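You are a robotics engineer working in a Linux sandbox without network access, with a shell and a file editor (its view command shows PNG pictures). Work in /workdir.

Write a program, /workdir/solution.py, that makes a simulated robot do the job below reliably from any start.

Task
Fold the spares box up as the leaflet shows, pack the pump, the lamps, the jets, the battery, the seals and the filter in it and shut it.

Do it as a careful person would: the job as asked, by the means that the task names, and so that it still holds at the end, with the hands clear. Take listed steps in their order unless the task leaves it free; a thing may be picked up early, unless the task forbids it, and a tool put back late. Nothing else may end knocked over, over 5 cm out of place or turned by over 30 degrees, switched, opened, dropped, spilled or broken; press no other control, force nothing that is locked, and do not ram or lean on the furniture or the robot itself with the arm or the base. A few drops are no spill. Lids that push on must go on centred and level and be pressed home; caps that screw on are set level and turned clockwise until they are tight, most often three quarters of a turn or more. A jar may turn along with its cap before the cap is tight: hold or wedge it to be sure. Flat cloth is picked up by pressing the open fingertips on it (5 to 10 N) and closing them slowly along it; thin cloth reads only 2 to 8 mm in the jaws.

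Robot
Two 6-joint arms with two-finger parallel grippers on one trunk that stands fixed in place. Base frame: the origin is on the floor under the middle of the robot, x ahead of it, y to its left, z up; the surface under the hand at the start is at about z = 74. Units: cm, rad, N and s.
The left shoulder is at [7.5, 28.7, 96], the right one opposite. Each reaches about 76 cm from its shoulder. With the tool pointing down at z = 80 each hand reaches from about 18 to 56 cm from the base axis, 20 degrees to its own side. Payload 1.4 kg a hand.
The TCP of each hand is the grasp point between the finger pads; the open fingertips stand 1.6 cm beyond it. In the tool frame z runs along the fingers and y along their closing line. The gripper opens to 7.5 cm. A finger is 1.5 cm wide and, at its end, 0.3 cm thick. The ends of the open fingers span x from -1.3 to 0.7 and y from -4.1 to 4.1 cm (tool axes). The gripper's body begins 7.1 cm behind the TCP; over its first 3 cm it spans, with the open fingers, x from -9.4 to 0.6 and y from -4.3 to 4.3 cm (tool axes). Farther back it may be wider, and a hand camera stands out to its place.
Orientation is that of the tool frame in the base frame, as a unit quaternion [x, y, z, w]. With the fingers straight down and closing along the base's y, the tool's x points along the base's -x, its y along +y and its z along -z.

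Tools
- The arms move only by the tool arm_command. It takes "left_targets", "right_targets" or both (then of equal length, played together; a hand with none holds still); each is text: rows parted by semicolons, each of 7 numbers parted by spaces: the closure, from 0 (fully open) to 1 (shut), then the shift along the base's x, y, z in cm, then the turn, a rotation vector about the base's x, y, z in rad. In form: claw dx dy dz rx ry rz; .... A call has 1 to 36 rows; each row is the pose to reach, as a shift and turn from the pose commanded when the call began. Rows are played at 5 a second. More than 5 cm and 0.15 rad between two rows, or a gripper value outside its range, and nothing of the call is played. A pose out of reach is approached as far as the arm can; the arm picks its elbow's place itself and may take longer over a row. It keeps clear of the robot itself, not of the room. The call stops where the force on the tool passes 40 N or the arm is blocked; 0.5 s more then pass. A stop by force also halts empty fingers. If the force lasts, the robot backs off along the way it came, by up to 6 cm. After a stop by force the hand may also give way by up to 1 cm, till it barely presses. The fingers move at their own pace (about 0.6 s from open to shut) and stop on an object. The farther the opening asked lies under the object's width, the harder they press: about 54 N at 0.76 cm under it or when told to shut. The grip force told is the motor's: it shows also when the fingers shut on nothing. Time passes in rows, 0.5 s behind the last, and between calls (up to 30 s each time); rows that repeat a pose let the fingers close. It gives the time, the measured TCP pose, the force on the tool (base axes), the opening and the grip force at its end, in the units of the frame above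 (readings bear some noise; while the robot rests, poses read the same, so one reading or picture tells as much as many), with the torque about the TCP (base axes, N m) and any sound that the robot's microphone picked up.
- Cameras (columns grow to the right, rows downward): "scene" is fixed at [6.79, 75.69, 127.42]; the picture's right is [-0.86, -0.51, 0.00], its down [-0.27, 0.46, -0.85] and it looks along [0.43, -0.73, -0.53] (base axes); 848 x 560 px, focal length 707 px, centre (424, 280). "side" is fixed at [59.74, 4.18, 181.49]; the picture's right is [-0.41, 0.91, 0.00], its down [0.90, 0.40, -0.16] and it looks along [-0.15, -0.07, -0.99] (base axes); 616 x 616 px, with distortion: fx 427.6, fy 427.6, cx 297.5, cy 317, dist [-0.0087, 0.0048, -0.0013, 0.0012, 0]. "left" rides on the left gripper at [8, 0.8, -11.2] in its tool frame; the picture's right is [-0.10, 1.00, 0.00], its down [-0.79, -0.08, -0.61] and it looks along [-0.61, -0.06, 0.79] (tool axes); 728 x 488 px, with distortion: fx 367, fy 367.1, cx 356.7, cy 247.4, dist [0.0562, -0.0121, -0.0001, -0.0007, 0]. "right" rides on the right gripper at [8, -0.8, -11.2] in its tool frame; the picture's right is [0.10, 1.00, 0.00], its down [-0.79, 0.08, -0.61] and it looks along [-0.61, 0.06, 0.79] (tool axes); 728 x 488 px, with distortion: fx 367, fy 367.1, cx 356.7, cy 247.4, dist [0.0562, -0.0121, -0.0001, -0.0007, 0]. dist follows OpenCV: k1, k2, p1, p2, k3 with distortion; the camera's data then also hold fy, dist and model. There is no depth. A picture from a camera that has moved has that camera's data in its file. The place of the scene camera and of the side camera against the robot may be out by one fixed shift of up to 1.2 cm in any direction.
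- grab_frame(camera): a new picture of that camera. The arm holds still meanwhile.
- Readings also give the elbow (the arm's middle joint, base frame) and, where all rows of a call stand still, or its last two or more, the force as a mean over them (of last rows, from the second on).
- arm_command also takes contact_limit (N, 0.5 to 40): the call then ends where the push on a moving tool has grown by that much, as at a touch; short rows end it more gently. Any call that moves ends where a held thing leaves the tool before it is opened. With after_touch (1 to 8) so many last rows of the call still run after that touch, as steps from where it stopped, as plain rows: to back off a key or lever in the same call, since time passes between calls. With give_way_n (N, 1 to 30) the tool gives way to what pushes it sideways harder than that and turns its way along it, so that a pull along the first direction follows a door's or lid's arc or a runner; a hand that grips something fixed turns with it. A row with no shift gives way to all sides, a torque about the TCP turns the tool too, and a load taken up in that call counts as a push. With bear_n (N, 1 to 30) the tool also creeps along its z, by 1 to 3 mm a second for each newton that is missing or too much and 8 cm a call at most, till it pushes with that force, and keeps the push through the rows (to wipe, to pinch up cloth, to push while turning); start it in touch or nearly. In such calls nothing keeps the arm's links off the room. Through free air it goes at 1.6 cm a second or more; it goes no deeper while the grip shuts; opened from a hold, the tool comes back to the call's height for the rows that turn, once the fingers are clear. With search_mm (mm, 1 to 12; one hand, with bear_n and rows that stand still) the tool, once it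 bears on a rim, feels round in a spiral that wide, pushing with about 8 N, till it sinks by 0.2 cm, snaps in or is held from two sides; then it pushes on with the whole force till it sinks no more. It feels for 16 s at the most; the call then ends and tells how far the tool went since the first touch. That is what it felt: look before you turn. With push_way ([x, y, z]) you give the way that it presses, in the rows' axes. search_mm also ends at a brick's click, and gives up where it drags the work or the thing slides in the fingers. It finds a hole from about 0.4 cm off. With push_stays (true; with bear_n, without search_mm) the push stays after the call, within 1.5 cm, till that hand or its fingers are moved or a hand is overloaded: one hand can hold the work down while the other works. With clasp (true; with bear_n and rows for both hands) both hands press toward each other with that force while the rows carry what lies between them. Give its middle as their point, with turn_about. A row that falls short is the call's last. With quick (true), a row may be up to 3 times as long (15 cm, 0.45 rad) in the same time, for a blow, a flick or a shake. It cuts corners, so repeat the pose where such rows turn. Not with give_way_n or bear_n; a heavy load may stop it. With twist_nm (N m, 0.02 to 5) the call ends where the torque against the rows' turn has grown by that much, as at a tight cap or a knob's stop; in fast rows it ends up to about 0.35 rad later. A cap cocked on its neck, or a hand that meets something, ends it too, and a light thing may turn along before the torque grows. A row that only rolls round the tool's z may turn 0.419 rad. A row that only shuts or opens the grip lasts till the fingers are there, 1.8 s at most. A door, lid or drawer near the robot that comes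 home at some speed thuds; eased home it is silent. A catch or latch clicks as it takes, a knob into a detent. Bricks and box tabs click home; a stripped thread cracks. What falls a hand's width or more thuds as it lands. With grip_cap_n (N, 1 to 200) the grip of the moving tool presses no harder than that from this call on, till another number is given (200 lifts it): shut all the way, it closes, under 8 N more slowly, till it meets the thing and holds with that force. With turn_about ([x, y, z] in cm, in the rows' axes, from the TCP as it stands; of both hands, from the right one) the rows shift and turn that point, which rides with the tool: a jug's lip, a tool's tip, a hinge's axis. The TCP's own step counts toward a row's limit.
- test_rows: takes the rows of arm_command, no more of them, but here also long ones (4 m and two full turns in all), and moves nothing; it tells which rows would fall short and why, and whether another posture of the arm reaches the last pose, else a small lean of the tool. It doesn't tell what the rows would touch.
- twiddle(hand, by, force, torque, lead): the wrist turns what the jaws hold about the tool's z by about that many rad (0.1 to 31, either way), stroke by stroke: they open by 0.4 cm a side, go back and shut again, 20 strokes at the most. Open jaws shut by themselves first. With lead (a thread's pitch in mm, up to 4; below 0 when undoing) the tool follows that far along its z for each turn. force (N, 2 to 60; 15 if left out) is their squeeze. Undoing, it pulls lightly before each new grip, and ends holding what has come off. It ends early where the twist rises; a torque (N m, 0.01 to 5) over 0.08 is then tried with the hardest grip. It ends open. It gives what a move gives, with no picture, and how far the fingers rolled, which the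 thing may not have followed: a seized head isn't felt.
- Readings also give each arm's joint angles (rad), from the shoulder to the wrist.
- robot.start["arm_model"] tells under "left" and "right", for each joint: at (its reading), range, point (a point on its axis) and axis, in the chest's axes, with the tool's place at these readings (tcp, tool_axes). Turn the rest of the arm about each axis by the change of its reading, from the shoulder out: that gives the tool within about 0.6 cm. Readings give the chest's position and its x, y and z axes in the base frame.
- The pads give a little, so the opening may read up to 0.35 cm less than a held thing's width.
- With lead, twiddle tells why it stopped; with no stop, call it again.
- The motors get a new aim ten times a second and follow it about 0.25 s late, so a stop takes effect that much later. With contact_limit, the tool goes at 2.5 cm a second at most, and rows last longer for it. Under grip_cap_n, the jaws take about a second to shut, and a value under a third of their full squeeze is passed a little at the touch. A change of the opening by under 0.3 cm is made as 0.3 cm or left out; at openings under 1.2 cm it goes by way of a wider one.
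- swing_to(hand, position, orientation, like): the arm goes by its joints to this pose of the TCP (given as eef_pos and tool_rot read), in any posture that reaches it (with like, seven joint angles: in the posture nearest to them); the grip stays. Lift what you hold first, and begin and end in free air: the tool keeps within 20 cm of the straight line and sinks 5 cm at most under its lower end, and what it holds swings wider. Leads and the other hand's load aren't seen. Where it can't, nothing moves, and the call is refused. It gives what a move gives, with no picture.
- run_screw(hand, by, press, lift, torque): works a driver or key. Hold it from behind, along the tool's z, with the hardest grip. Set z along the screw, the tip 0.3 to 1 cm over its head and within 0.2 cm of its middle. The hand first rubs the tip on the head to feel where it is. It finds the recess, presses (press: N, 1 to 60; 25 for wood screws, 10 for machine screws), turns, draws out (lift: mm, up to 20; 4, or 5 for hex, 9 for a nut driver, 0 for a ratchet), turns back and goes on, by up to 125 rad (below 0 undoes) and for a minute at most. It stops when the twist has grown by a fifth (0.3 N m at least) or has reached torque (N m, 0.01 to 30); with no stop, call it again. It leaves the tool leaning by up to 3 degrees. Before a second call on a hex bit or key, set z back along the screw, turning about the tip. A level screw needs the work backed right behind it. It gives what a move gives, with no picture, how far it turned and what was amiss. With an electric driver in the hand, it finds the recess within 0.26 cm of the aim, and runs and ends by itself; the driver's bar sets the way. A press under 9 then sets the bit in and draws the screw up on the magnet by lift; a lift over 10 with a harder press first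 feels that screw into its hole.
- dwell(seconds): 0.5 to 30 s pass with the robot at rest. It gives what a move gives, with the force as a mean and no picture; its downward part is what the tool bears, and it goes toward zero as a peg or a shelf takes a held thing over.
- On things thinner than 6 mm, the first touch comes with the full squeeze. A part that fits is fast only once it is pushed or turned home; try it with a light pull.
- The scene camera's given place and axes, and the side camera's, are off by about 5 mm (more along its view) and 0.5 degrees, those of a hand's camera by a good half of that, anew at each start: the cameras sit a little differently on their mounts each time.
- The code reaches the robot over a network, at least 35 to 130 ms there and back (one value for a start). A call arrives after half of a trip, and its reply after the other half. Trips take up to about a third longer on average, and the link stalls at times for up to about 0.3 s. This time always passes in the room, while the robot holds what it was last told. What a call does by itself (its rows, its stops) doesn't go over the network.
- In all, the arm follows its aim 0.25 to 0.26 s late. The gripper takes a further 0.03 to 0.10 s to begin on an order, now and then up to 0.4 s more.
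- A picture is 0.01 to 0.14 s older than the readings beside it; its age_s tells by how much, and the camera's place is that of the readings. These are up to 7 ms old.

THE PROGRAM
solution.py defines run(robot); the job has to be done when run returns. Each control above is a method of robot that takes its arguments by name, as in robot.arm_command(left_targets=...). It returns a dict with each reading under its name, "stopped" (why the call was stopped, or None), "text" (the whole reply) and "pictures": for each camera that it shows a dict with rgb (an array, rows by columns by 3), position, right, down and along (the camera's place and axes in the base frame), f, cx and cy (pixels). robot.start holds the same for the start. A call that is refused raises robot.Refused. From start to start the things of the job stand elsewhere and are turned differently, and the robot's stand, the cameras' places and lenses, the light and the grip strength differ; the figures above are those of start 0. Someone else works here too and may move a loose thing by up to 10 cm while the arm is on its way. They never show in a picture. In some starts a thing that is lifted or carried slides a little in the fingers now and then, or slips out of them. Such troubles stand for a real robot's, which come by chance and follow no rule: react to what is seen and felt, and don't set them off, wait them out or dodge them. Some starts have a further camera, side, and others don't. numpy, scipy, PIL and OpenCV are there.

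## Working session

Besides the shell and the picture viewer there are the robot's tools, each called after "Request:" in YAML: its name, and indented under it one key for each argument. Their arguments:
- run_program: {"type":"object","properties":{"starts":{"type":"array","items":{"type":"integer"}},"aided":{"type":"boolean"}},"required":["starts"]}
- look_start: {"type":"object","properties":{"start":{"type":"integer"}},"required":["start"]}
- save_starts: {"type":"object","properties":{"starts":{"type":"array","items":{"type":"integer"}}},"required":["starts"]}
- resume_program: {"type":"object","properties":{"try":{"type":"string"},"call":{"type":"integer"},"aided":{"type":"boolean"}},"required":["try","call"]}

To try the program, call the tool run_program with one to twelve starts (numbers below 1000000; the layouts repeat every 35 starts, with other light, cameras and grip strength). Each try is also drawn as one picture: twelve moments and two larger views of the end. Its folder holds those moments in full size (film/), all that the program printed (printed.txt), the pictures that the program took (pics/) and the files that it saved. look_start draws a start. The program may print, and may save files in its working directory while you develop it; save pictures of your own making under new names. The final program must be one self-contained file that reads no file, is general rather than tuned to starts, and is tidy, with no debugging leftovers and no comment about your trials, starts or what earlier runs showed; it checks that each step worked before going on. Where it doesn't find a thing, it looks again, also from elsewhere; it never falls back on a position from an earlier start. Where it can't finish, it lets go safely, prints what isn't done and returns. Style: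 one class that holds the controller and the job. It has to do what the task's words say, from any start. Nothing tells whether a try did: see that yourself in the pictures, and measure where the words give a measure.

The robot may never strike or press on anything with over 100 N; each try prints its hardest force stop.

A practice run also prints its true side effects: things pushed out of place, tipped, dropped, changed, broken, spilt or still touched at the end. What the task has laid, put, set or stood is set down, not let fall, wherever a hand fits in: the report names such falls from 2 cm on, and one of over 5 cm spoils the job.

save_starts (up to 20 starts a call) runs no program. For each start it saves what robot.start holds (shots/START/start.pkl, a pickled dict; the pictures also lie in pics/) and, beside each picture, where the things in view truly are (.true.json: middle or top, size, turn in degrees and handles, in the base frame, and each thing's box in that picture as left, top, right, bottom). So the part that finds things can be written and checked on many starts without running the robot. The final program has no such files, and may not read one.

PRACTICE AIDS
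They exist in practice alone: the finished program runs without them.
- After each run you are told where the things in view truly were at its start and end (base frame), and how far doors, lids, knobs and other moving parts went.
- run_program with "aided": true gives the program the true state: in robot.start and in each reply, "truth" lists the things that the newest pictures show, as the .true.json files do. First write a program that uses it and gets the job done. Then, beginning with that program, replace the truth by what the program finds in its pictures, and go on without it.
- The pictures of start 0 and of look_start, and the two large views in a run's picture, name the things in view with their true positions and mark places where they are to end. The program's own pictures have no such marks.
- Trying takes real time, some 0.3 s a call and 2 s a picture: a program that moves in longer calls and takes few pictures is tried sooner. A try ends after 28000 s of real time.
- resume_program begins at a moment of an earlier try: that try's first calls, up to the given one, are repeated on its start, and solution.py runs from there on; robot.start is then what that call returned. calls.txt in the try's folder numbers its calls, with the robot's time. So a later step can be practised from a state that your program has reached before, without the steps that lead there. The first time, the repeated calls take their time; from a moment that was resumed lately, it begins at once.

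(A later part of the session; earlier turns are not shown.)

Request:
run_program:
  starts: [80,77,86,102,70,72,73,74,75,76,78,79]
  aided: true

```text
start 80: the program ran to its end; ended at 1448 s after 866 calls; force stops 2, the hardest at 40 N; side effects: none; picture: runs/127_start80/film.png
truly, at the start (base frame, cm): spares box middle [34.9, 1.3, 74.1], turned -9.0 degrees; pump middle [64.8, 42.1, 75.0], turned -92.0 degrees; spares box inside top [34.9, 1.5, 74.3], turned -9.0 degrees; lamps middle [21.8, 36.0, 74.8], turned 100.0 degrees; jets middle [48.6, 41.2, 74.9], turned -56.0 degrees; battery middle [47.7, -23.5, 75.0], turned -49.0 degrees; seals middle [22.6, -26.4, 74.8], turned 124.0 degrees; filter middle [32.2, -39.1, 75.0], turned -131.0 degrees; spares box left front ear middle [20.6, -7.4, 74.1], turned to -0.0 degrees (shut 90.0, open 0.0); spares box front wall middle [33.2, -9.4, 74.1], turned to -0.0 degrees (shut 90.0, open 0.0); spares box wall top middle [32.8, -12.3, 74.1], turned to -0.0 degrees (shut 90.0, open 0.0); spares box left side middle [22.2, 3.3, 74.1], turned to 0.0 degrees (shut 90.0, open 0.0); spares box inner wall middle [32.4, -15.2, 74.1], turned to -0.0 degrees (shut 90.0, open 0.0); spares box lid flap middle [39.6, 31.9, 74.1], turned to 0.0 degrees (shut 90.0, open 0.0); spares box left back ear middle [23.9, 13.9, 74.1], turned to 0.0 degrees (shut 90.0, open 0.0); spares box right front ear middle [45.9, -11.2, 74.1], turned to -0.0 degrees (shut 90.0, open 0.0)
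truly, at the end (base frame, cm): spares box middle [39.5, 0.1, 74.1], turned -4.0 degrees; pump middle [34.9, 5.2, 75.3], turned 177.0 degrees; spares box inside top [39.5, 0.3, 74.3], turned -4.0 degrees; lamps middle [41.1, 4.1, 75.1], turned -93.0 degrees; jets middle [45.9, 3.8, 75.2], turned 86.0 degrees; battery middle [33.8, -1.7, 75.3], turned 86.0 degrees; seals middle [39.5, -3.2, 75.1], turned -93.0 degrees; filter middle [44.9, -4.2, 75.3], turned -94.0 degrees; spares box wall top middle [38.9, -7.7, 79.5], turned to 86.0 degrees (shut 90.0, open 0.0); spares box left back ear middle [32.8, 8.5, 76.8], turned to 89.5 degrees (shut 90.0, open 0.0); spares box left front ear middle [31.7, -7.2, 76.8], turned to 89.6 degrees (shut 90.0, open 0.0); spares box front wall middle [38.9, -8.0, 76.8], turned to 89.5 degrees (shut 90.0, open 0.0); spares box back wall middle [40.1, 8.4, 76.8], turned to 87.7 degrees (shut 90.0, open 0.0); spares box inner wall middle [38.9, -7.3, 76.9], turned to 93.2 degrees (shut 90.0, open 0.0); spares box lid flap middle [39.0, -6.9, 76.6], turned to 85.0 degrees (shut 90.0, open 0.0); spares box right front ear middle [46.1, -8.2, 76.8], turned to 89.6 degrees (shut 90.0, open 0.0)
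truly, parts that move: spares box left front ear turns from 90 (shut) to 0 (open) degrees: -0 at the start, -20.4 to 152 on the way, 89.6 at the end; spares box front wall turns from 90 (shut) to 0 (open) degrees: -0 at the start, -0.1 to 90.6 on the way, 89.5 at the end; spares box wall top turns from 90 (shut) to 0 (open) degrees: -0 at the start, -0 to 98.2 on the way, 86 at the end; spares box left side turns from 90 (shut) to 0 (open) degrees: 0 at the start, 0 to 145.1 on the way, 89.7 at the end; spares box inner wall turns from 90 (shut) to 0 (open) degrees: -0 at the start, -0 to 108 on the way, 93.2 at the end; spares box lid flap turns from 90 (shut) to 0 (open) degrees: 0 at the start, -0.1 to 119.3 on the way, 85 at the end; spares box left back ear turns from 90 (shut) to 0 (open) degrees: 0 at the start, -20.6 to 152.4 on the way, 89.5 at the end; spares box right front ear turns from 90 (shut) to 0 (open) degrees: -0 at the start, -24.7 to 146.7 on the way, 89.6 at the end
Once more, since a side doesn't stay up.

start 77: the program ran to its end; ended at 1137 s after 712 calls; force stops 5, the hardest at 40 N; side effects: none; picture: runs/127_start77/film.png
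truly, at the start (base frame, cm): spares box middle [44.3, -2.1, 74.1], turned -2.0 degrees; pump middle [69.5, 34.5, 75.0], turned 91.0 degrees; spares box inside top [44.4, -2.0, 74.3], turned -2.0 degrees; lamps middle [42.2, 38.2, 74.8], turned -5.0 degrees; jets middle [31.4, 35.5, 74.9], turned 61.0 degrees; battery middle [64.8, -42.8, 75.0], turned 40.0 degrees; seals middle [53.4, -44.2, 74.8], turned 135.0 degrees; filter middle [45.1, -30.4, 75.0], turned 163.0 degrees; spares box left back ear middle [32.0, 9.1, 74.1], turned to 0.0 degrees (shut 90.0, open 0.0); spares box left lid wing middle [33.5, 19.8, 74.1], turned to 0.0 degrees (shut 90.0, open 0.0); spares box left side middle [31.5, -1.6, 74.1], turned to 0.0 degrees (shut 90.0, open 0.0); spares box back wall middle [44.8, 8.7, 74.1], turned to -0.0 degrees (shut 90.0, open 0.0); spares box lid middle [45.2, 19.0, 74.1], turned to 0.0 degrees (shut 90.0, open 0.0); spares box lid flap middle [45.6, 28.8, 74.1], turned to 0.0 degrees (shut 90.0, open 0.0); spares box left front ear middle [31.1, -12.4, 74.1], turned to -0.0 degrees (shut 90.0, open 0.0); spares box right back ear middle [57.6, 8.1, 74.1], turned to 0.0 degrees (shut 90.0, open 0.0)
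truly, at the end (base frame, cm): spares box middle [40.0, 0.0, 74.1], turned -4.0 degrees; pump middle [35.1, 4.8, 75.3], turned -6.0 degrees; spares box inside top [40.0, 0.2, 74.3], turned -4.0 degrees; lamps middle [41.2, 4.1, 75.1], turned -93.0 degrees; jets middle [46.2, 3.7, 75.2], turned -94.0 degrees; battery middle [34.7, -2.2, 75.3], turned 87.0 degrees; seals middle [40.4, -3.4, 75.1], turned -93.0 degrees; filter middle [45.7, -4.2, 75.3], turned -92.0 degrees; spares box wall top middle [39.5, -7.8, 79.5], turned to 85.0 degrees (shut 90.0, open 0.0); spares box left front ear middle [32.3, -7.3, 76.8], turned to 89.6 degrees (shut 90.0, open 0.0); spares box front wall middle [39.5, -8.1, 76.8], turned to 89.5 degrees (shut 90.0, open 0.0); spares box left back ear middle [33.2, 8.3, 76.8], turned to 89.5 degrees (shut 90.0, open 0.0); spares box inner wall middle [39.5, -7.4, 76.9], turned to 94.2 degrees (shut 90.0, open 0.0); spares box lid flap middle [39.5, -7.0, 76.6], turned to 85.1 degrees (shut 90.0, open 0.0); spares box back wall middle [40.5, 8.3, 76.8], turned to 87.7 degrees (shut 90.0, open 0.0); spares box right front ear middle [46.7, -8.2, 76.8], turned to 89.6 degrees (shut 90.0, open 0.0)
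truly, parts that move: spares box left back ear turns from 90 (shut) to 0 (open) degrees: 0 at the start, -13.8 to 152.4 on the way, 89.5 at the end; spares box left lid wing turns from 90 (shut) to 0 (open) degrees: 0 at the start, 0 to 150.1 on the way, 88.1 at the end; spares box left side turns from 90 (shut) to 0 (open) degrees: 0 at the start, 0 to 142.6 on the way, 89.7 at the end; spares box back wall turns from 90 (shut) to 0 (open) degrees: -0 at the start, -2.1 to 90.5 on the way, 87.7 at the end; spares box lid turns from 90 (shut) to 0 (open) degrees: 0 at the start, -0.5 to 94.7 on the way, 94.7 at the end; spares box lid flap turns from 90 (shut) to 0 (open) degrees: 0 at the start, 0 to 121.7 on the way, 85.1 at the end; spares box left front ear turns from 90 (shut) to 0 (open) degrees: -0 at the start, -13.6 to 152.8 on the way, 89.6 at the end; spares box right back ear turns from 90 (shut) to 0 (open) degrees: 0 at the start, -29.2 to 152.1 on the way, 89.5 at the end

start 86: the program ran to its end; ended at 1204 s after 733 calls; force stops 2, the hardest at 40 N; side effects: none; picture: runs/127_start86/film.png
truly, at the start (base frame, cm): spares box middle [33.6, -18.3, 74.1], turned -17.0 degrees; pump middle [45.3, 26.5, 75.0], turned 17.0 degrees; spares box inside top [33.6, -18.2, 74.3], turned -17.0 degrees; lamps middle [31.6, 33.5, 74.8], turned -118.0 degrees; jets middle [40.2, 37.7, 74.9], turned 167.0 degrees; battery middle [36.6, -54.6, 75.0], turned 119.0 degrees; seals middle [27.1, -48.7, 74.8], turned -176.0 degrees; filter middle [58.1, -25.8, 75.0], turned -165.0 degrees; spares box front wall middle [30.3, -28.7, 74.1], turned to -0.0 degrees (shut 90.0, open 0.0); spares box wall top middle [29.4, -31.5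, 74.1], turned to -0.0 degrees (shut 90.0, open 0.0); spares box right front ear middle [42.5, -32.4, 74.1], turned to -0.0 degrees (shut 90.0, open 0.0); spares box inner wall middle [28.5, -34.3, 74.1], turned to -0.0 degrees (shut 90.0, open 0.0); spares box right side middle [45.8, -22.2, 74.1], turned to 0.0 degrees (shut 90.0, open 0.0); spares box left front ear middle [18.1, -24.8, 74.1], turned to -0.0 degrees (shut 90.0, open 0.0); spares box left side middle [21.3, -14.5, 74.1], turned to 0.0 degrees (shut 90.0, open 0.0); spares box back wall middle [36.8, -8.0, 74.1], turned to -0.0 degrees (shut 90.0, open 0.0)
truly, at the end (base frame, cm): spares box middle [39.4, -1.1, 74.1], turned -4.0 degrees; pump middle [35.0, 3.8, 75.3], turned 176.0 degrees; spares box inside top [39.4, -0.9, 74.3], turned -4.0 degrees; lamps middle [41.1, 2.5, 75.1], turned 86.0 degrees; battery middle [34.0, -2.7, 75.3], turned -94.0 degrees; seals middle [39.7, -4.0, 75.1], turned -94.0 degrees; filter middle [45.1, -4.7, 75.3], turned -94.0 degrees; spares box wall top middle [38.8, -8.9, 79.5], turned to 86.0 degrees (shut 90.0, open 0.0); spares box left front ear middle [31.6, -8.3, 76.8], turned to 89.6 degrees (shut 90.0, open 0.0); spares box front wall middle [38.7, -9.2, 76.8], turned to 89.5 degrees (shut 90.0, open 0.0); spares box inner wall middle [38.8, -8.5, 76.9], turned to 93.2 degrees (shut 90.0, open 0.0); spares box lid flap middle [38.8, -8.1, 76.6], turned to 85.1 degrees (shut 90.0, open 0.0); spares box left back ear middle [32.8, 7.3, 76.8], turned to 89.5 degrees (shut 90.0, open 0.0); spares box back wall middle [40.0, 7.2, 76.8], turned to 87.8 degrees (shut 90.0, open 0.0); spares box right front ear middle [45.9, -9.5, 76.8], turned to 89.6 degrees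 (shut 90.0, open 0.0); spares box lid middle [39.4, -0.4, 79.1], turned to 94.7 degrees (shut 90.0, open 0.0)
truly, parts that move: spares box front wall turns from 90 (shut) to 0 (open) degrees: -0 at the start, -0 to 90.5 on the way, 89.5 at the end; spares box wall top turns from 90 (shut) to 0 (open) degrees: -0 at the start, -0.2 to 97.4 on the way, 86 at the end; spares box right front ear turns from 90 (shut) to 0 (open) degrees: -0 at the start, -27.8 to 147.2 on the way, 89.6 at the end; spares box inner wall turns from 90 (shut) to 0 (open) degrees: -0 at the start, -0.3 to 108.8 on the way, 93.2 at the end; spares box right side turns from 90 (shut) to 0 (open) degrees: 0 at the start, 0 to 147.9 on the way, 90.7 at the end; spares box left front ear turns from 90 (shut) to 0 (open) degrees: -0 at the start, -17.5 to 152.7 on the way, 89.6 at the end; spares box left side turns from 90 (shut) to 0 (open) degrees: 0 at the start, 0 to 144 on the way, 89.7 at the end; spares box back wall turns from 90 (shut) to 0 (open) degrees: -0 at the start, -1.4 to 90.5 on the way, 87.8 at the end

start 102: the program ran to its end; ended at 1255 s after 781 calls; force stops 1, the hardest at 40 N; side effects: none; picture: runs/127_start102/film.png
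truly, at the start (base frame, cm): spares box middle [48.9, 14.2, 74.1], turned 34.0 degrees; pump middle [46.8, 55.9, 75.0], turned 23.0 degrees; spares box inside top [48.8, 14.4, 74.3], turned 34.0 degrees; lamps middle [54.1, 46.5, 74.8], turned 11.0 degrees; jets middle [75.5, 39.7, 74.9], turned 58.0 degrees; battery middle [63.4, -9.0, 75.0], turned -96.0 degrees; seals middle [43.4, -29.9, 74.8], turned 81.0 degrees; filter middle [67.3, -19.6, 75.0], turned -93.0 degrees; spares box lid flap middle [31.4, 39.8, 74.1], turned to 0.0 degrees (shut 90.0, open 0.0); spares box lid middle [36.9, 31.7, 74.1], turned to -0.0 degrees (shut 90.0, open 0.0); spares box left lid wing middle [27.1, 25.3, 74.1], turned to 0.0 degrees (shut 90.0, open 0.0); spares box right lid wing middle [46.4, 38.6, 74.1], turned to 0.0 degrees (shut 90.0, open 0.0); spares box back wall middle [42.8, 23.2, 74.1], turned to -0.0 degrees (shut 90.0, open 0.0); spares box left back ear middle [32.2, 15.9, 74.1], turned to 0.0 degrees (shut 90.0, open 0.0); spares box right back ear middle [53.4, 30.4, 74.1], turned to 0.0 degrees (shut 90.0, open 0.0)
truly, at the end (base frame, cm): spares box middle [40.7, -1.3, 74.1], turned -5.0 degrees; pump middle [36.4, 3.5, 75.3], turned -5.0 degrees; spares box inside top [40.8, -1.1, 74.3], turned -5.0 degrees; lamps middle [42.4, 2.8, 75.1], turned -95.0 degrees; jets middle [47.5, 2.1, 75.2], turned -95.0 degrees; battery middle [35.1, -3.6, 75.3], turned -95.0 degrees; seals middle [40.9, -4.7, 75.1], turned 85.0 degrees; filter middle [46.1, -5.6, 75.3], turned -95.0 degrees; spares box wall top middle [40.1, -9.1, 79.5], turned to 84.4 degrees (shut 90.0, open 0.0); spares box left front ear middle [32.9, -8.5, 76.8], turned to 89.6 degrees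 (shut 90.0, open 0.0); spares box front wall middle [40.1, -9.5, 76.8], turned to 89.5 degrees (shut 90.0, open 0.0); spares box left back ear middle [34.2, 7.1, 76.8], turned to 89.5 degrees (shut 90.0, open 0.0); spares box inner wall middle [40.1, -8.8, 76.9], turned to 94.8 degrees (shut 90.0, open 0.0); spares box lid flap middle [40.2, -8.3, 76.6], turned to 85.1 degrees (shut 90.0, open 0.0); spares box back wall middle [41.4, 6.9, 76.8], turned to 87.8 degrees (shut 90.0, open 0.0); spares box right front ear middle [47.3, -9.7, 76.8], turned to 89.6 degrees (shut 90.0, open 0.0)
truly, parts that move: spares box lid flap turns from 90 (shut) to 0 (open) degrees: 0 at the start, -0.1 to 126.2 on the way, 85.1 at the end; spares box lid turns from 90 (shut) to 0 (open) degrees: -0 at the start, -1 to 94.8 on the way, 94.7 at the end; spares box left lid wing turns from 90 (shut) to 0 (open) degrees: 0 at the start, 0 to 147.4 on the way, 88.1 at the end; spares box right lid wing turns from 90 (shut) to 0 (open) degrees: 0 at the start, 0 to 153.1 on the way, 89.6 at the end; spares box back wall turns from 90 (shut) to 0 (open) degrees: -0 at the start, -1.6 to 90.5 on the way, 87.8 at the end; spares box left back ear turns from 90 (shut) to 0 (open) degrees: 0 at the start, -15.4 to 152.6 on the way, 89.5 at the end; spares box right back ear turns from 90 (shut) to 0 (open) degrees: 0 at the start, -24.3 to 152.1 on the way, 89.5 at the end; spares box left side turns from 90 (shut) to 0 (open) degrees: 0 at the start, 0 to 143.2 on the way, 89.9 at the end

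start 70: the program ran to its end; ended at 1096 s after 679 calls; force stops 1, the hardest at 40 N; side effects: none; picture: runs/127_start70/film.png
truly, at the start (base frame, cm): spares box middle [48.6, -3.1, 74.1], turned 12.0 degrees; pump middle [38.9, 40.3, 75.0], turned -166.0 degrees; spares box inside top [48.6, -2.9, 74.3], turned 12.0 degrees; lamps middle [66.6, 22.5, 74.8], turned -5.0 degrees; jets middle [44.0, 34.9, 74.9], turned -174.0 degrees; battery middle [47.0, -28.8, 75.0], turned 62.0 degrees; seals middle [31.8, -30.3, 74.8], turned -78.0 degrees; filter middle [57.1, -44.1, 75.0], turned -160.0 degrees; spares box left side middle [36.1, -5.8, 74.1], turned to 0.0 degrees (shut 90.0, open 0.0); spares box left front ear middle [38.4, -16.3, 74.1], turned to -0.0 degrees (shut 90.0, open 0.0); spares box left back ear middle [33.8, 4.7, 74.1], turned to 0.0 degrees (shut 90.0, open 0.0); spares box front wall middle [50.9, -13.6, 74.1], turned to -0.0 degrees (shut 90.0, open 0.0); spares box wall top middle [51.6, -16.6, 74.1], turned to -0.0 degrees (shut 90.0, open 0.0); spares box inner wall middle [52.2, -19.4, 74.1], turned to -0.0 degrees (shut 90.0, open 0.0); spares box lid flap middle [41.9, 27.2, 74.1], turned to 0.0 degrees (shut 90.0, open 0.0); spares box back wall middle [46.3, 7.5, 74.1], turned to -0.0 degrees (shut 90.0, open 0.0)
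truly, at the end (base frame, cm): spares box middle [38.8, 0.1, 74.1], turned -4.0 degrees; pump middle [34.1, 5.3, 75.3], turned 176.0 degrees; spares box inside top [38.8, 0.3, 74.3], turned -4.0 degrees; lamps middle [40.2, 4.2, 75.1], turned -94.0 degrees; jets middle [45.2, 4.1, 75.2], turned 86.0 degrees; battery middle [33.2, -1.3, 75.3], turned 85.0 degrees; seals middle [38.8, -3.0, 75.1], turned -93.0 degrees; filter middle [44.5, -3.1, 75.3], turned -94.0 degrees; spares box wall top middle [38.3, -7.7, 79.5], turned to 85.4 degrees (shut 90.0, open 0.0); spares box left front ear middle [31.0, -7.2, 76.8], turned to 89.6 degrees (shut 90.0, open 0.0); spares box left back ear middle [32.2, 8.5, 76.8], turned to 89.5 degrees (shut 90.0, open 0.0); spares box front wall middle [38.2, -8.0, 76.8], turned to 89.5 degrees (shut 90.0, open 0.0); spares box inner wall middle [38.3, -7.3, 76.9], turned to 93.9 degrees (shut 90.0, open 0.0); spares box back wall middle [39.4, 8.4, 76.8], turned to 87.7 degrees (shut 90.0, open 0.0); spares box lid flap middle [38.3, -6.8, 76.6], turned to 85.1 degrees (shut 90.0, open 0.0); spares box right front ear middle [45.4, -8.2, 76.8], turned to 89.6 degrees (shut 90.0, open 0.0)
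truly, parts that move: spares box left side turns from 90 (shut) to 0 (open) degrees: 0 at the start, 0 to 144.8 on the way, 89.7 at the end; spares box left front ear turns from 90 (shut) to 0 (open) degrees: -0 at the start, -19.7 to 152.8 on the way, 89.6 at the end; spares box left back ear turns from 90 (shut) to 0 (open) degrees: 0 at the start, -20 to 153 on the way, 89.5 at the end; spares box front wall turns from 90 (shut) to 0 (open) degrees: -0 at the start, -0 to 90.5 on the way, 89.5 at the end; spares box wall top turns from 90 (shut) to 0 (open) degrees: -0 at the start, -0.2 to 96.6 on the way, 85.4 at the end; spares box inner wall turns from 90 (shut) to 0 (open) degrees: -0 at the start, -0.3 to 109.3 on the way, 93.9 at the end; spares box lid flap turns from 90 (shut) to 0 (open) degrees: 0 at the start, -0.1 to 125.4 on the way, 85.1 at the end; spares box back wall turns from 90 (shut) to 0 (open) degrees: -0 at the start, -1.1 to 90.5 on the way, 87.7 at the end

start 72: the program ran to its end; ended at 1159 s after 690 calls; force stops 1, the hardest at 40 N; side effects: none; picture: runs/127_start72/film.png
truly, at the start (base frame, cm): spares box middle [43.8, -3.7, 74.1], turned 0.0 degrees; pump middle [40.6, 38.2, 75.0], turned 5.0 degrees; spares box inside top [43.8, -3.6, 74.3], turned 0.0 degrees; lamps middle [55.5, 42.6, 74.8], turned -56.0 degrees; jets middle [56.5, 31.5, 74.9], turned 2.0 degrees; battery middle [28.3, -22.7, 75.0], turned -9.0 degrees; seals middle [66.7, -32.0, 74.8], turned -116.0 degrees; filter middle [39.8, -29.4, 75.0], turned 48.0 degrees; spares box left front ear middle [31.0, -14.5, 74.1], turned to -0.0 degrees (shut 90.0, open 0.0); spares box left lid wing middle [32.1, 17.8, 74.1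], turned to 0.0 degrees (shut 90.0, open 0.0); spares box left side middle [31.0, -3.7, 74.1], turned to 0.0 degrees (shut 90.0, open 0.0); spares box lid middle [43.9, 17.4, 74.1], turned to 0.0 degrees (shut 90.0, open 0.0); spares box front wall middle [43.8, -14.6, 74.1], turned to -0.0 degrees (shut 90.0, open 0.0); spares box lid flap middle [43.9, 27.2, 74.1], turned to 0.0 degrees (shut 90.0, open 0.0); spares box left back ear middle [31.0, 7.1, 74.1], turned to 0.0 degrees (shut 90.0, open 0.0); spares box wall top middle [43.8, -17.6, 74.1], turned to -0.0 degrees (shut 90.0, open 0.0)
truly, at the end (base frame, cm): spares box middle [39.1, -0.1, 74.1], turned -4.0 degrees; pump middle [34.3, 4.6, 75.3], turned -4.0 degrees; spares box inside top [39.1, 0.1, 74.3], turned -4.0 degrees; lamps middle [40.5, 3.9, 75.1], turned 86.0 degrees; jets middle [45.6, 3.4, 75.2], turned -94.0 degrees; battery middle [33.7, -2.5, 75.3], turned 86.0 degrees; seals middle [39.5, -3.4, 75.1], turned -94.0 degrees; filter middle [44.9, -3.7, 75.3], turned 86.0 degrees; spares box wall top middle [38.6, -7.9, 79.5], turned to 85.3 degrees (shut 90.0, open 0.0); spares box left front ear middle [31.3, -7.4, 76.8], turned to 89.6 degrees (shut 90.0, open 0.0); spares box front wall middle [38.5, -8.3, 76.8], turned to 89.5 degrees (shut 90.0, open 0.0); spares box inner wall middle [38.6, -7.5, 76.9], turned to 94.0 degrees (shut 90.0, open 0.0); spares box left back ear middle [32.5, 8.3, 76.8], turned to 89.5 degrees (shut 90.0, open 0.0); spares box lid flap middle [38.6, -7.1, 76.6], turned to 85.0 degrees (shut 90.0, open 0.0); spares box back wall middle [39.7, 8.2, 76.8], turned to 87.7 degrees (shut 90.0, open 0.0); spares box right front ear middle [45.7, -8.4, 76.8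], turned to 89.6 degrees (shut 90.0, open 0.0)
truly, parts that move: spares box left front ear turns from 90 (shut) to 0 (open) degrees: -0 at the start, -16.8 to 151.9 on the way, 89.6 at the end; spares box left lid wing turns from 90 (shut) to 0 (open) degrees: 0 at the start, 0 to 149.1 on the way, 88.1 at the end; spares box left side turns from 90 (shut) to 0 (open) degrees: 0 at the start, 0 to 143.8 on the way, 89.7 at the end; spares box lid turns from 90 (shut) to 0 (open) degrees: 0 at the start, -0.4 to 94.8 on the way, 94.7 at the end; spares box front wall turns from 90 (shut) to 0 (open) degrees: -0 at the start, -0 to 90.5 on the way, 89.5 at the end; spares box lid flap turns from 90 (shut) to 0 (open) degrees: 0 at the start, -0.1 to 117 on the way, 85 at the end; spares box left back ear turns from 90 (shut) to 0 (open) degrees: 0 at the start, -17.1 to 153.1 on the way, 89.5 at the end; spares box wall top turns from 90 (shut) to 0 (open) degrees: -0 at the start, -0 to 97.8 on the way, 85.3 at the end

start 73: the program ran to its end; ended at 1174 s after 712 calls; force stops 0; side effects: none; picture: runs/127_start73/film.png
truly, at the start (base frame, cm): spares box middle [43.2, 12.3, 74.1], turned 1.0 degrees; pump middle [71.0, 42.9, 75.0], turned -44.0 degrees; spares box inside top [43.2, 12.5, 74.3], turned 1.0 degrees; lamps middle [43.8, 57.4, 74.8], turned 38.0 degrees; jets middle [60.2, 52.0, 74.9], turned -36.0 degrees; battery middle [39.5, -32.0, 75.0], turned 125.0 degrees; seals middle [36.9, -20.9, 74.8], turned 42.0 degrees; filter middle [50.5, -15.8, 75.0], turned -66.0 degrees; spares box left back ear middle [30.2, 22.8, 74.1], turned to 0.0 degrees (shut 90.0, open 0.0); spares box left lid wing middle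 [31.0, 33.5, 74.1], turned to 0.0 degrees (shut 90.0, open 0.0); spares box left side middle [30.4, 12.1, 74.1], turned to 0.0 degrees (shut 90.0, open 0.0); spares box back wall middle [43.0, 23.1, 74.1], turned to -0.0 degrees (shut 90.0, open 0.0); spares box lid middle [42.8, 33.4, 74.1], turned to 0.0 degrees (shut 90.0, open 0.0); spares box lid flap middle [42.6, 43.3, 74.1], turned to 0.0 degrees (shut 90.0, open 0.0); spares box left front ear middle [30.6, 1.3, 74.1], turned to -0.0 degrees (shut 90.0, open 0.0); spares box right back ear middle [55.8, 23.3, 74.1], turned to 0.0 degrees (shut 90.0, open 0.0)
truly, at the end (base frame, cm): spares box middle [38.3, 0.8, 74.1], turned -4.0 degrees; pump middle [33.9, 5.3, 75.3], turned 177.0 degrees; spares box inside top [38.3, 1.0, 74.3], turned -4.0 degrees; lamps middle [39.7, 4.1, 75.1], turned -94.0 degrees; jets middle [44.7, 3.6, 75.2], turned -95.0 degrees; battery middle [33.0, -1.5, 75.3], turned -93.0 degrees; seals middle [38.5, -2.9, 75.1], turned 87.0 degrees; filter middle [44.2, -2.7, 75.3], turned -94.0 degrees; spares box wall top middle [37.8, -7.0, 79.5], turned to 86.3 degrees (shut 90.0, open 0.0); spares box front wall middle [37.8, -7.4, 76.8], turned to 89.5 degrees (shut 90.0, open 0.0); spares box left back ear middle [31.6, 9.1, 76.8], turned to 89.5 degrees (shut 90.0, open 0.0); spares box inner wall middle [37.8, -6.7, 76.9], turned to 92.9 degrees (shut 90.0, open 0.0); spares box lid flap middle [37.9, -6.2, 76.6], turned to 85.0 degrees (shut 90.0, open 0.0); spares box back wall middle [38.9, 9.0, 76.8], turned to 87.7 degrees (shut 90.0, open 0.0); spares box right back ear middle [46.0, 8.1, 76.8], turned to 89.5 degrees (shut 90.0, open 0.0); spares box left lid wing middle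 [28.6, 1.9, 77.1], turned to 88.5 degrees (shut 90.0, open 0.0)
truly, parts that move: spares box left back ear turns from 90 (shut) to 0 (open) degrees: 0 at the start, -16.4 to 152.2 on the way, 89.5 at the end; spares box left lid wing turns from 90 (shut) to 0 (open) degrees: 0 at the start, 0 to 150.4 on the way, 88.5 at the end; spares box left side turns from 90 (shut) to 0 (open) degrees: 0 at the start, 0 to 143.5 on the way, 89.7 at the end; spares box back wall turns from 90 (shut) to 0 (open) degrees: -0 at the start, -1.8 to 90.5 on the way, 87.7 at the end; spares box lid turns from 90 (shut) to 0 (open) degrees: 0 at the start, -0.5 to 94.8 on the way, 94.7 at the end; spares box lid flap turns from 90 (shut) to 0 (open) degrees: 0 at the start, 0 to 103.2 on the way, 85 at the end; spares box left front ear turns from 90 (shut) to 0 (open) degrees: -0 at the start, -16.1 to 152.2 on the way, 89.6 at the end; spares box right back ear turns from 90 (shut) to 0 (open) degrees: 0 at the start, -27.8 to 153.1 on the way, 89.5 at the end

start 74: the program ran to its end; ended at 1131 s after 666 calls; force stops 1, the hardest at 40 N; side effects: none; picture: runs/127_start74/film.png
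truly, at the start (base frame, cm): spares box middle [47.5, 1.4, 74.1], turned -35.0 degrees; pump middle [36.8, 29.2, 75.0], turned -128.0 degrees; spares box inside top [47.6, 1.6, 74.3], turned -35.0 degrees; lamps middle [52.3, 40.0, 74.8], turned 10.0 degrees; jets middle [70.5, 52.1, 74.9], turned -178.0 degrees; battery middle [48.9, -38.0, 75.0], turned -58.0 degrees; seals middle [35.1, -21.3, 74.8], turned -89.0 degrees; filter middle [50.6, -28.8, 75.0], turned 84.0 degrees; spares box left lid wing middle [50.0, 25.8, 74.1], turned to 0.0 degrees (shut 90.0, open 0.0); spares box inner wall middle [38.0, -12.4, 74.1], turned to -0.0 degrees (shut 90.0, open 0.0); spares box left back ear middle [43.1, 17.6, 74.1], turned to 0.0 degrees (shut 90.0, open 0.0)
truly, at the end (base frame, cm): spares box middle [39.3, -0.6, 74.1], turned -5.0 degrees; pump middle [34.8, 5.0, 75.3], turned -5.0 degrees; spares box inside top [39.3, -0.5, 74.3], turned -5.0 degrees; lamps middle [40.9, 3.2, 75.1], turned -94.0 degrees; jets middle [45.6, 2.9, 75.2], turned 85.0 degrees; battery middle [33.7, -2.3, 75.3], turned 86.0 degrees; seals middle [39.6, -4.1, 75.1], turned -95.0 degrees; filter middle [44.8, -4.4, 75.3], turned 85.0 degrees; spares box wall top middle [38.7, -8.5, 79.5], turned to 86.6 degrees (shut 90.0, open 0.0); spares box left front ear middle [31.5, -7.9, 76.8], turned to 89.6 degrees (shut 90.0, open 0.0); spares box front wall middle [38.6, -8.8, 76.8], turned to 89.5 degrees (shut 90.0, open 0.0); spares box left back ear middle [32.7, 7.8, 76.8], turned to 89.5 degrees (shut 90.0, open 0.0); spares box inner wall middle [38.7, -8.1, 76.9], turned to 92.6 degrees (shut 90.0, open 0.0); spares box lid flap middle [38.7, -7.6, 76.6], turned to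 85.0 degrees (shut 90.0, open 0.0); spares box back wall middle [40.0, 7.6, 76.8], turned to 87.7 degrees (shut 90.0, open 0.0); spares box right front ear middle [45.9, -9.0, 76.8], turned to 89.6 degrees (shut 90.0, open 0.0)
truly, parts that move: spares box left lid wing turns from 90 (shut) to 0 (open) degrees: 0 at the start, 0 to 148.4 on the way, 88.1 at the end; spares box inner wall turns from 90 (shut) to 0 (open) degrees: -0 at the start, -0 to 104.2 on the way, 92.6 at the end; spares box left back ear turns from 90 (shut) to 0 (open) degrees: 0 at the start, -17.9 to 152.6 on the way, 89.5 at the end; spares box wall top turns from 90 (shut) to 0 (open) degrees: -0 at the start, -0 to 97.2 on the way, 86.6 at the end; spares box left side turns from 90 (shut) to 0 (open) degrees: 0 at the start, 0 to 144 on the way, 89.7 at the end; spares box front wall turns from 90 (shut) to 0 (open) degrees: -0 at the start, -0 to 90.5 on the way, 89.5 at the end; spares box right front ear turns from 90 (shut) to 0 (open) degrees: -0 at the start, -27.8 to 151.7 on the way, 89.6 at the end; spares box left front ear turns from 90 (shut) to 0 (open) degrees: -0 at the start, -17.6 to 152.5 on the way, 89.6 at the end

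start 75: the program ran to its end; ended at 1140 s after 663 calls; force stops 0; side effects: none; picture: runs/127_start75/film.png
truly, at the start (base frame, cm): spares box middle [53.3, 1.2, 74.1], turned 17.0 degrees; pump middle [41.5, 40.4, 75.0], turned -34.0 degrees; spares box inside top [53.2, 1.4, 74.3], turned 17.0 degrees; lamps middle [68.2, 32.3, 74.8], turned -108.0 degrees; jets middle [29.6, 23.7, 74.9], turned -93.0 degrees; battery middle [57.2, -28.2, 75.0], turned 148.0 degrees; seals middle [53.6, -40.5, 74.8], turned -74.0 degrees; filter middle [70.4, -23.6, 75.0], turned -177.0 degrees; spares box lid flap middle [44.2, 30.9, 74.1], turned to 0.0 degrees (shut 90.0, open 0.0); spares box lid middle [47.1, 21.4, 74.1], turned to 0.0 degrees (shut 90.0, open 0.0); spares box left lid wing middle [35.8, 18.3, 74.1], turned to 0.0 degrees (shut 90.0, open 0.0); spares box right lid wing middle [58.3, 25.2, 74.1], turned to 0.0 degrees (shut 90.0, open 0.0); spares box left front ear middle [44.1, -12.8, 74.1], turned to -0.0 degrees (shut 90.0, open 0.0)
truly, at the end (base frame, cm): spares box middle [39.1, -1.3, 74.1], turned -5.0 degrees; pump middle [34.7, 3.2, 75.3], turned -5.0 degrees; spares box inside top [39.1, -1.2, 74.3], turned -5.0 degrees; lamps middle [41.0, 2.5, 75.1], turned -98.0 degrees; jets middle [45.8, 1.8, 75.2], turned 86.0 degrees; battery middle [33.8, -2.7, 75.3], turned -96.0 degrees; seals middle [39.1, -4.8, 75.1], turned -95.0 degrees; filter middle [44.9, -4.2, 75.3], turned -95.0 degrees; spares box wall top middle [38.5, -9.2, 79.5], turned to 86.4 degrees (shut 90.0, open 0.0); spares box left front ear middle [31.3, -8.6, 76.8], turned to 89.6 degrees (shut 90.0, open 0.0); spares box front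 wall middle [38.4, -9.5, 76.8], turned to 89.5 degrees (shut 90.0, open 0.0); spares box inner wall middle [38.5, -8.8, 76.9], turned to 92.8 degrees (shut 90.0, open 0.0); spares box left back ear middle [32.5, 7.1, 76.8], turned to 89.5 degrees (shut 90.0, open 0.0); spares box lid flap middle [38.5, -8.3, 76.6], turned to 85.1 degrees (shut 90.0, open 0.0); spares box back wall middle [39.7, 6.9, 76.8], turned to 87.8 degrees (shut 90.0, open 0.0); spares box right front ear middle [45.6, -9.7, 76.8], turned to 89.6 degrees (shut 90.0, open 0.0)
truly, parts that move: spares box lid flap turns from 90 (shut) to 0 (open) degrees: 0 at the start, -0.1 to 127.6 on the way, 85.1 at the end; spares box lid turns from 90 (shut) to 0 (open) degrees: 0 at the start, -1.3 to 94.7 on the way, 94.7 at the end; spares box left lid wing turns from 90 (shut) to 0 (open) degrees: 0 at the start, 0 to 147.7 on the way, 88.1 at the end; spares box right lid wing turns from 90 (shut) to 0 (open) degrees: 0 at the start, 0 to 152.7 on the way, 89.7 at the end; spares box left front ear turns from 90 (shut) to 0 (open) degrees: -0 at the start, -15 to 152.2 on the way, 89.6 at the end; spares box left back ear turns from 90 (shut) to 0 (open) degrees: 0 at the start, -15.9 to 152.7 on the way, 89.5 at the end; spares box back wall turns from 90 (shut) to 0 (open) degrees: -0 at the start, -1.6 to 90.5 on the way, 87.8 at the end; spares box left side turns from 90 (shut) to 0 (open) degrees: 0 at the start, 0 to 143.3 on the way, 89.7 at the end

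start 76: the program ran to its end; ended at 1154 s after 679 calls; force stops 3, the hardest at 40 N; side effects: none; picture: runs/127_start76/film.png
truly, at the start (base frame, cm): spares box middle [45.8, -2.4, 74.1], turned 33.0 degrees; pump middle [34.6, 44.2, 75.0], turned 47.0 degrees; spares box inside top [45.7, -2.2, 74.3], turned 33.0 degrees; lamps middle [47.3, 34.5, 74.8], turned 33.0 degrees; jets middle [42.8, 42.2, 74.9], turned 107.0 degrees; battery middle [43.3, -37.3, 75.0], turned 143.0 degrees; seals middle [64.4, -37.7, 74.8], turned 180.0 degrees; filter middle [64.2, -21.8, 75.0], turned 54.0 degrees; spares box lid flap middle [28.9, 23.5, 74.1], turned to 0.0 degrees (shut 90.0, open 0.0); spares box left front ear middle [41.0, -18.4, 74.1], turned to -0.0 degrees (shut 90.0, open 0.0); spares box right lid wing middle [43.9, 22.0, 74.1], turned to 0.0 degrees (shut 90.0, open 0.0); spares box lid middle [34.2, 15.3, 74.1], turned to -0.0 degrees (shut 90.0, open 0.0); spares box left side middle [35.1, -9.4, 74.1], turned to 0.0 degrees (shut 90.0, open 0.0)
truly, at the end (base frame, cm): spares box middle [39.5, -0.3, 74.1], turned -5.0 degrees; pump middle [35.0, 4.6, 75.3], turned -3.0 degrees; spares box inside top [39.6, -0.1, 74.3], turned -5.0 degrees; lamps middle [41.6, 3.8, 75.1], turned -95.0 degrees; jets middle [46.6, 2.7, 75.2], turned -95.0 degrees; seals middle [39.6, -3.8, 75.1], turned -96.0 degrees; filter middle [44.9, -4.4, 75.3], turned 85.0 degrees; spares box wall top middle [38.9, -8.1, 79.5], turned to 82.9 degrees (shut 90.0, open 0.0); spares box left back ear middle [33.0, 8.1, 76.8], turned to 89.5 degrees (shut 90.0, open 0.0); spares box left front ear middle [31.7, -7.5, 76.8], turned to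 89.6 degrees (shut 90.0, open 0.0); spares box front wall middle [38.9, -8.4, 76.8], turned to 89.5 degrees (shut 90.0, open 0.0); spares box back wall middle [40.2, 8.0, 76.8], turned to 87.7 degrees (shut 90.0, open 0.0); spares box inner wall middle [38.9, -7.7, 76.9], turned to 96.2 degrees (shut 90.0, open 0.0); spares box lid flap middle [39.0, -7.3, 76.6], turned to 85.1 degrees (shut 90.0, open 0.0); spares box right front ear middle [46.1, -8.7, 76.8], turned to 89.6 degrees (shut 90.0, open 0.0); spares box right back ear middle [47.4, 6.9, 76.8], turned to 89.5 degrees (shut 90.0, open 0.0)
truly, parts that move: spares box lid flap turns from 90 (shut) to 0 (open) degrees: 0 at the start, -0.1 to 116.8 on the way, 85.1 at the end; spares box left front ear turns from 90 (shut) to 0 (open) degrees: -0 at the start, -23 to 152.6 on the way, 89.6 at the end; spares box right lid wing turns from 90 (shut) to 0 (open) degrees: 0 at the start, 0 to 150.1 on the way, 88.4 at the end; spares box lid turns from 90 (shut) to 0 (open) degrees: -0 at the start, -0.4 to 94.8 on the way, 94.7 at the end; spares box left side turns from 90 (shut) to 0 (open) degrees: 0 at the start, 0 to 146.3 on the way, 90.1 at the end; spares box left lid wing turns from 90 (shut) to 0 (open) degrees: 0 at the start, 0 to 149 on the way, 88.1 at the end; spares box back wall turns from 90 (shut) to 0 (open) degrees: -0 at the start, -4.9 to 90.5 on the way, 87.7 at the end; spares box right back ear turns from 90 (shut) to 0 (open) degrees: 0 at the start, -24.5 to 149.6 on the way, 89.5 at the end

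start 78: the program ran to its end; ended at 1946 s after 1200 calls; force stops 7, the hardest at 48 N; side effects: spares box flap is still touched; picture: runs/127_start78/film.png
truly, at the start (base frame, cm): spares box middle [45.0, -8.5, 74.1], turned 45.0 degrees; pump middle [35.8, 27.3, 75.0], turned -117.0 degrees; spares box inside top [44.9, -8.4, 74.3], turned 45.0 degrees; lamps middle [57.7, 23.5, 74.8], turned 148.0 degrees; jets middle [55.0, 43.0, 74.9], turned 149.0 degrees; battery middle [36.5, -42.8, 75.0], turned 2.0 degrees; seals middle [36.7, -34.8, 74.8], turned -116.0 degrees; filter middle [51.2, -32.6, 75.0], turned 167.0 degrees; spares box left side middle [35.9, -17.6, 74.1], turned to 0.0 degrees (shut 90.0, open 0.0); spares box left front ear middle [43.6, -25.2, 74.1], turned to -0.0 degrees (shut 90.0, open 0.0); spares box left back ear middle [28.3, -10.0, 74.1], turned to 0.0 degrees (shut 90.0, open 0.0); spares box front wall middle [52.7, -16.2, 74.1], turned to -0.0 degrees (shut 90.0, open 0.0); spares box back wall middle [37.3, -0.9, 74.1], turned to -0.0 degrees (shut 90.0, open 0.0); spares box wall top middle [54.8, -18.3, 74.1], turned to -0.0 degrees (shut 90.0, open 0.0); spares box inner wall middle [56.9, -20.4, 74.1], turned to -0.0 degrees (shut 90.0, open 0.0); spares box left lid wing middle [21.5, -1.7, 74.1], turned to 0.0 degrees (shut 90.0, open 0.0)
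truly, at the end (base frame, cm): spares box middle [40.1, 1.3, 74.1], turned -3.0 degrees; pump middle [35.2, 5.9, 75.3], turned -1.0 degrees; spares box inside top [40.1, 1.5, 74.3], turned -3.0 degrees; lamps middle [41.3, 5.1, 75.1], turned 88.0 degrees; jets middle [46.2, 4.6, 75.2], turned 88.0 degrees; battery middle [34.7, -1.7, 75.3], turned 88.0 degrees; seals middle [40.6, -2.5, 75.1], turned -94.0 degrees; filter middle [46.0, -2.4, 75.3], turned -93.0 degrees; spares box lid flap middle [40.3, 5.8, 94.4], turned to 24.0 degrees (shut 90.0, open 0.0); spares box lid middle [40.5, 9.9, 85.6], turned to 55.9 degrees (shut 90.0, open 0.0); spares box left lid wing middle [30.6, 8.3, 85.3], turned to 87.9 degrees (shut 90.0, open 0.0); spares box right lid wing middle [50.1, 7.5, 85.3], turned to 88.2 degrees (shut 90.0, open 0.0); spares box back wall middle [40.5, 11.0, 76.3], turned to 54.1 degrees (shut 90.0, open 0.0); spares box left back ear middle [33.2, 9.5, 76.8], turned to 88.2 degrees (shut 90.0, open 0.0); spares box right back ear middle [47.6, 8.8, 76.8], turned to 89.6 degrees (shut 90.0, open 0.0); spares box wall top middle [39.7, -6.6, 79.5], turned to 84.7 degrees (shut 90.0, open 0.0)
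truly, parts that move: spares box left side turns from 90 (shut) to 0 (open) degrees: 0 at the start, 0 to 142.8 on the way, 89.1 at the end; spares box left front ear turns from 90 (shut) to 0 (open) degrees: -0 at the start, -14.1 to 152.5 on the way, 89.6 at the end; spares box left back ear turns from 90 (shut) to 0 (open) degrees: 0 at the start, -14.3 to 152.2 on the way, 88.2 at the end; spares box front wall turns from 90 (shut) to 0 (open) degrees: -0 at the start, -0 to 90.4 on the way, 89.5 at the end; spares box back wall turns from 90 (shut) to 0 (open) degrees: -0 at the start, -1.8 to 90.5 on the way, 54.1 at the end; spares box wall top turns from 90 (shut) to 0 (open) degrees: -0 at the start, -0.1 to 97.3 on the way, 84.7 at the end; spares box inner wall turns from 90 (shut) to 0 (open) degrees: -0 at the start, -0 to 108.8 on the way, 94.5 at the end; spares box left lid wing turns from 90 (shut) to 0 (open) degrees: 0 at the start, 0 to 149.5 on the way, 87.9 at the end
Once more, since the lid doesn't stay shut.
solution.py", line 1766, in shut_lid
    raise Unfinished("the lid's flap has lost its fold")
<run_path>.Unfinished: the lid's flap has lost its fold

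start 79: the program ran to its end; ended at 1204 s after 711 calls; force stops 2, the hardest at 40 N; side effects: none; picture: runs/127_start79/film.png
truly, at the start (base frame, cm): spares box middle [46.5, -9.6, 74.1], turned -31.0 degrees; pump middle [41.3, 30.5, 75.0], turned 97.0 degrees; spares box inside top [46.6, -9.5, 74.3], turned -31.0 degrees; lamps middle [38.7, 21.6, 74.8], turned -145.0 degrees; jets middle [39.6, 47.3, 74.9], turned -106.0 degrees; battery middle [57.8, -39.0, 75.0], turned 176.0 degrees; seals middle [36.3, -31.5, 74.8], turned 133.0 degrees; filter middle [46.5, -48.7, 75.0], turned -49.0 degrees; spares box inner wall middle [37.9, -24.1, 74.1], turned to -0.0 degrees (shut 90.0, open 0.0); spares box wall top middle [39.4, -21.5, 74.1], turned to -0.0 degrees (shut 90.0, open 0.0); spares box front wall middle [41.0, -19.0, 74.1], turned to -0.0 degrees (shut 90.0, open 0.0); spares box left lid wing middle [47.3, 14.8, 74.1], turned to 0.0 degrees (shut 90.0, open 0.0); spares box right front ear middle [52.0, -25.4, 74.1], turned to -0.0 degrees (shut 90.0, open 0.0); spares box left front ear middle [30.0, -12.4, 74.1], turned to -0.0 degrees (shut 90.0, open 0.0); spares box left back ear middle [41.0, 6.1, 74.1], turned to 0.0 degrees (shut 90.0, open 0.0)
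truly, at the end (base frame, cm): spares box middle [40.3, -0.7, 74.1], turned -5.0 degrees; pump middle [36.1, 4.3, 75.3], turned 176.0 degrees; spares box inside top [40.3, -0.5, 74.3], turned -5.0 degrees; lamps middle [42.1, 3.5, 75.1], turned 86.0 degrees; battery middle [34.8, -2.7, 75.3], turned -95.0 degrees; filter middle [46.0, -4.5, 75.3], turned 86.0 degrees; spares box wall top middle [39.6, -8.5, 79.5], turned to 86.5 degrees (shut 90.0, open 0.0); spares box left front ear middle [32.5, -7.9, 76.8], turned to 89.6 degrees (shut 90.0, open 0.0); spares box front wall middle [39.6, -8.8, 76.8], turned to 89.5 degrees (shut 90.0, open 0.0); spares box left back ear middle [33.7, 7.7, 76.8], turned to 89.5 degrees (shut 90.0, open 0.0); spares box inner wall middle [39.7, -8.1, 76.9], turned to 92.7 degrees (shut 90.0, open 0.0); spares box lid flap middle [39.7, -7.7, 76.6], turned to 85.1 degrees (shut 90.0, open 0.0); spares box back wall middle [40.9, 7.6, 76.8], turned to 87.8 degrees (shut 90.0, open 0.0); spares box right front ear middle [46.8, -9.1, 76.8], turned to 89.6 degrees (shut 90.0, open 0.0); spares box right back ear middle [48.1, 6.6, 76.8], turned to 89.5 degrees (shut 90.0, open 0.0); spares box left lid wing middle [30.6, 0.6, 77.1], turned to 88.2 degrees (shut 90.0, open 0.0)
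truly, parts that move: spares box inner wall turns from 90 (shut) to 0 (open) degrees: -0 at the start, -0.3 to 100.1 on the way, 92.7 at the end; spares box wall top turns from 90 (shut) to 0 (open) degrees: -0 at the start, -0.3 to 98.3 on the way, 86.5 at the end; spares box front wall turns from 90 (shut) to 0 (open) degrees: -0 at the start, -0 to 90.6 on the way, 89.5 at the end; spares box left lid wing turns from 90 (shut) to 0 (open) degrees: 0 at the start, 0 to 148.9 on the way, 88.2 at the end; spares box right front ear turns from 90 (shut) to 0 (open) degrees: -0 at the start, -27.3 to 152.6 on the way, 89.6 at the end; spares box left front ear turns from 90 (shut) to 0 (open) degrees: -0 at the start, -14.9 to 152.6 on the way, 89.6 at the end; spares box left back ear turns from 90 (shut) to 0 (open) degrees: 0 at the start, -15.3 to 152.6 on the way, 89.5 at the end; spares box left side turns from 90 (shut) to 0 (open) degrees: 0 at the start, 0 to 143.2 on the way, 90.8 at the end
```

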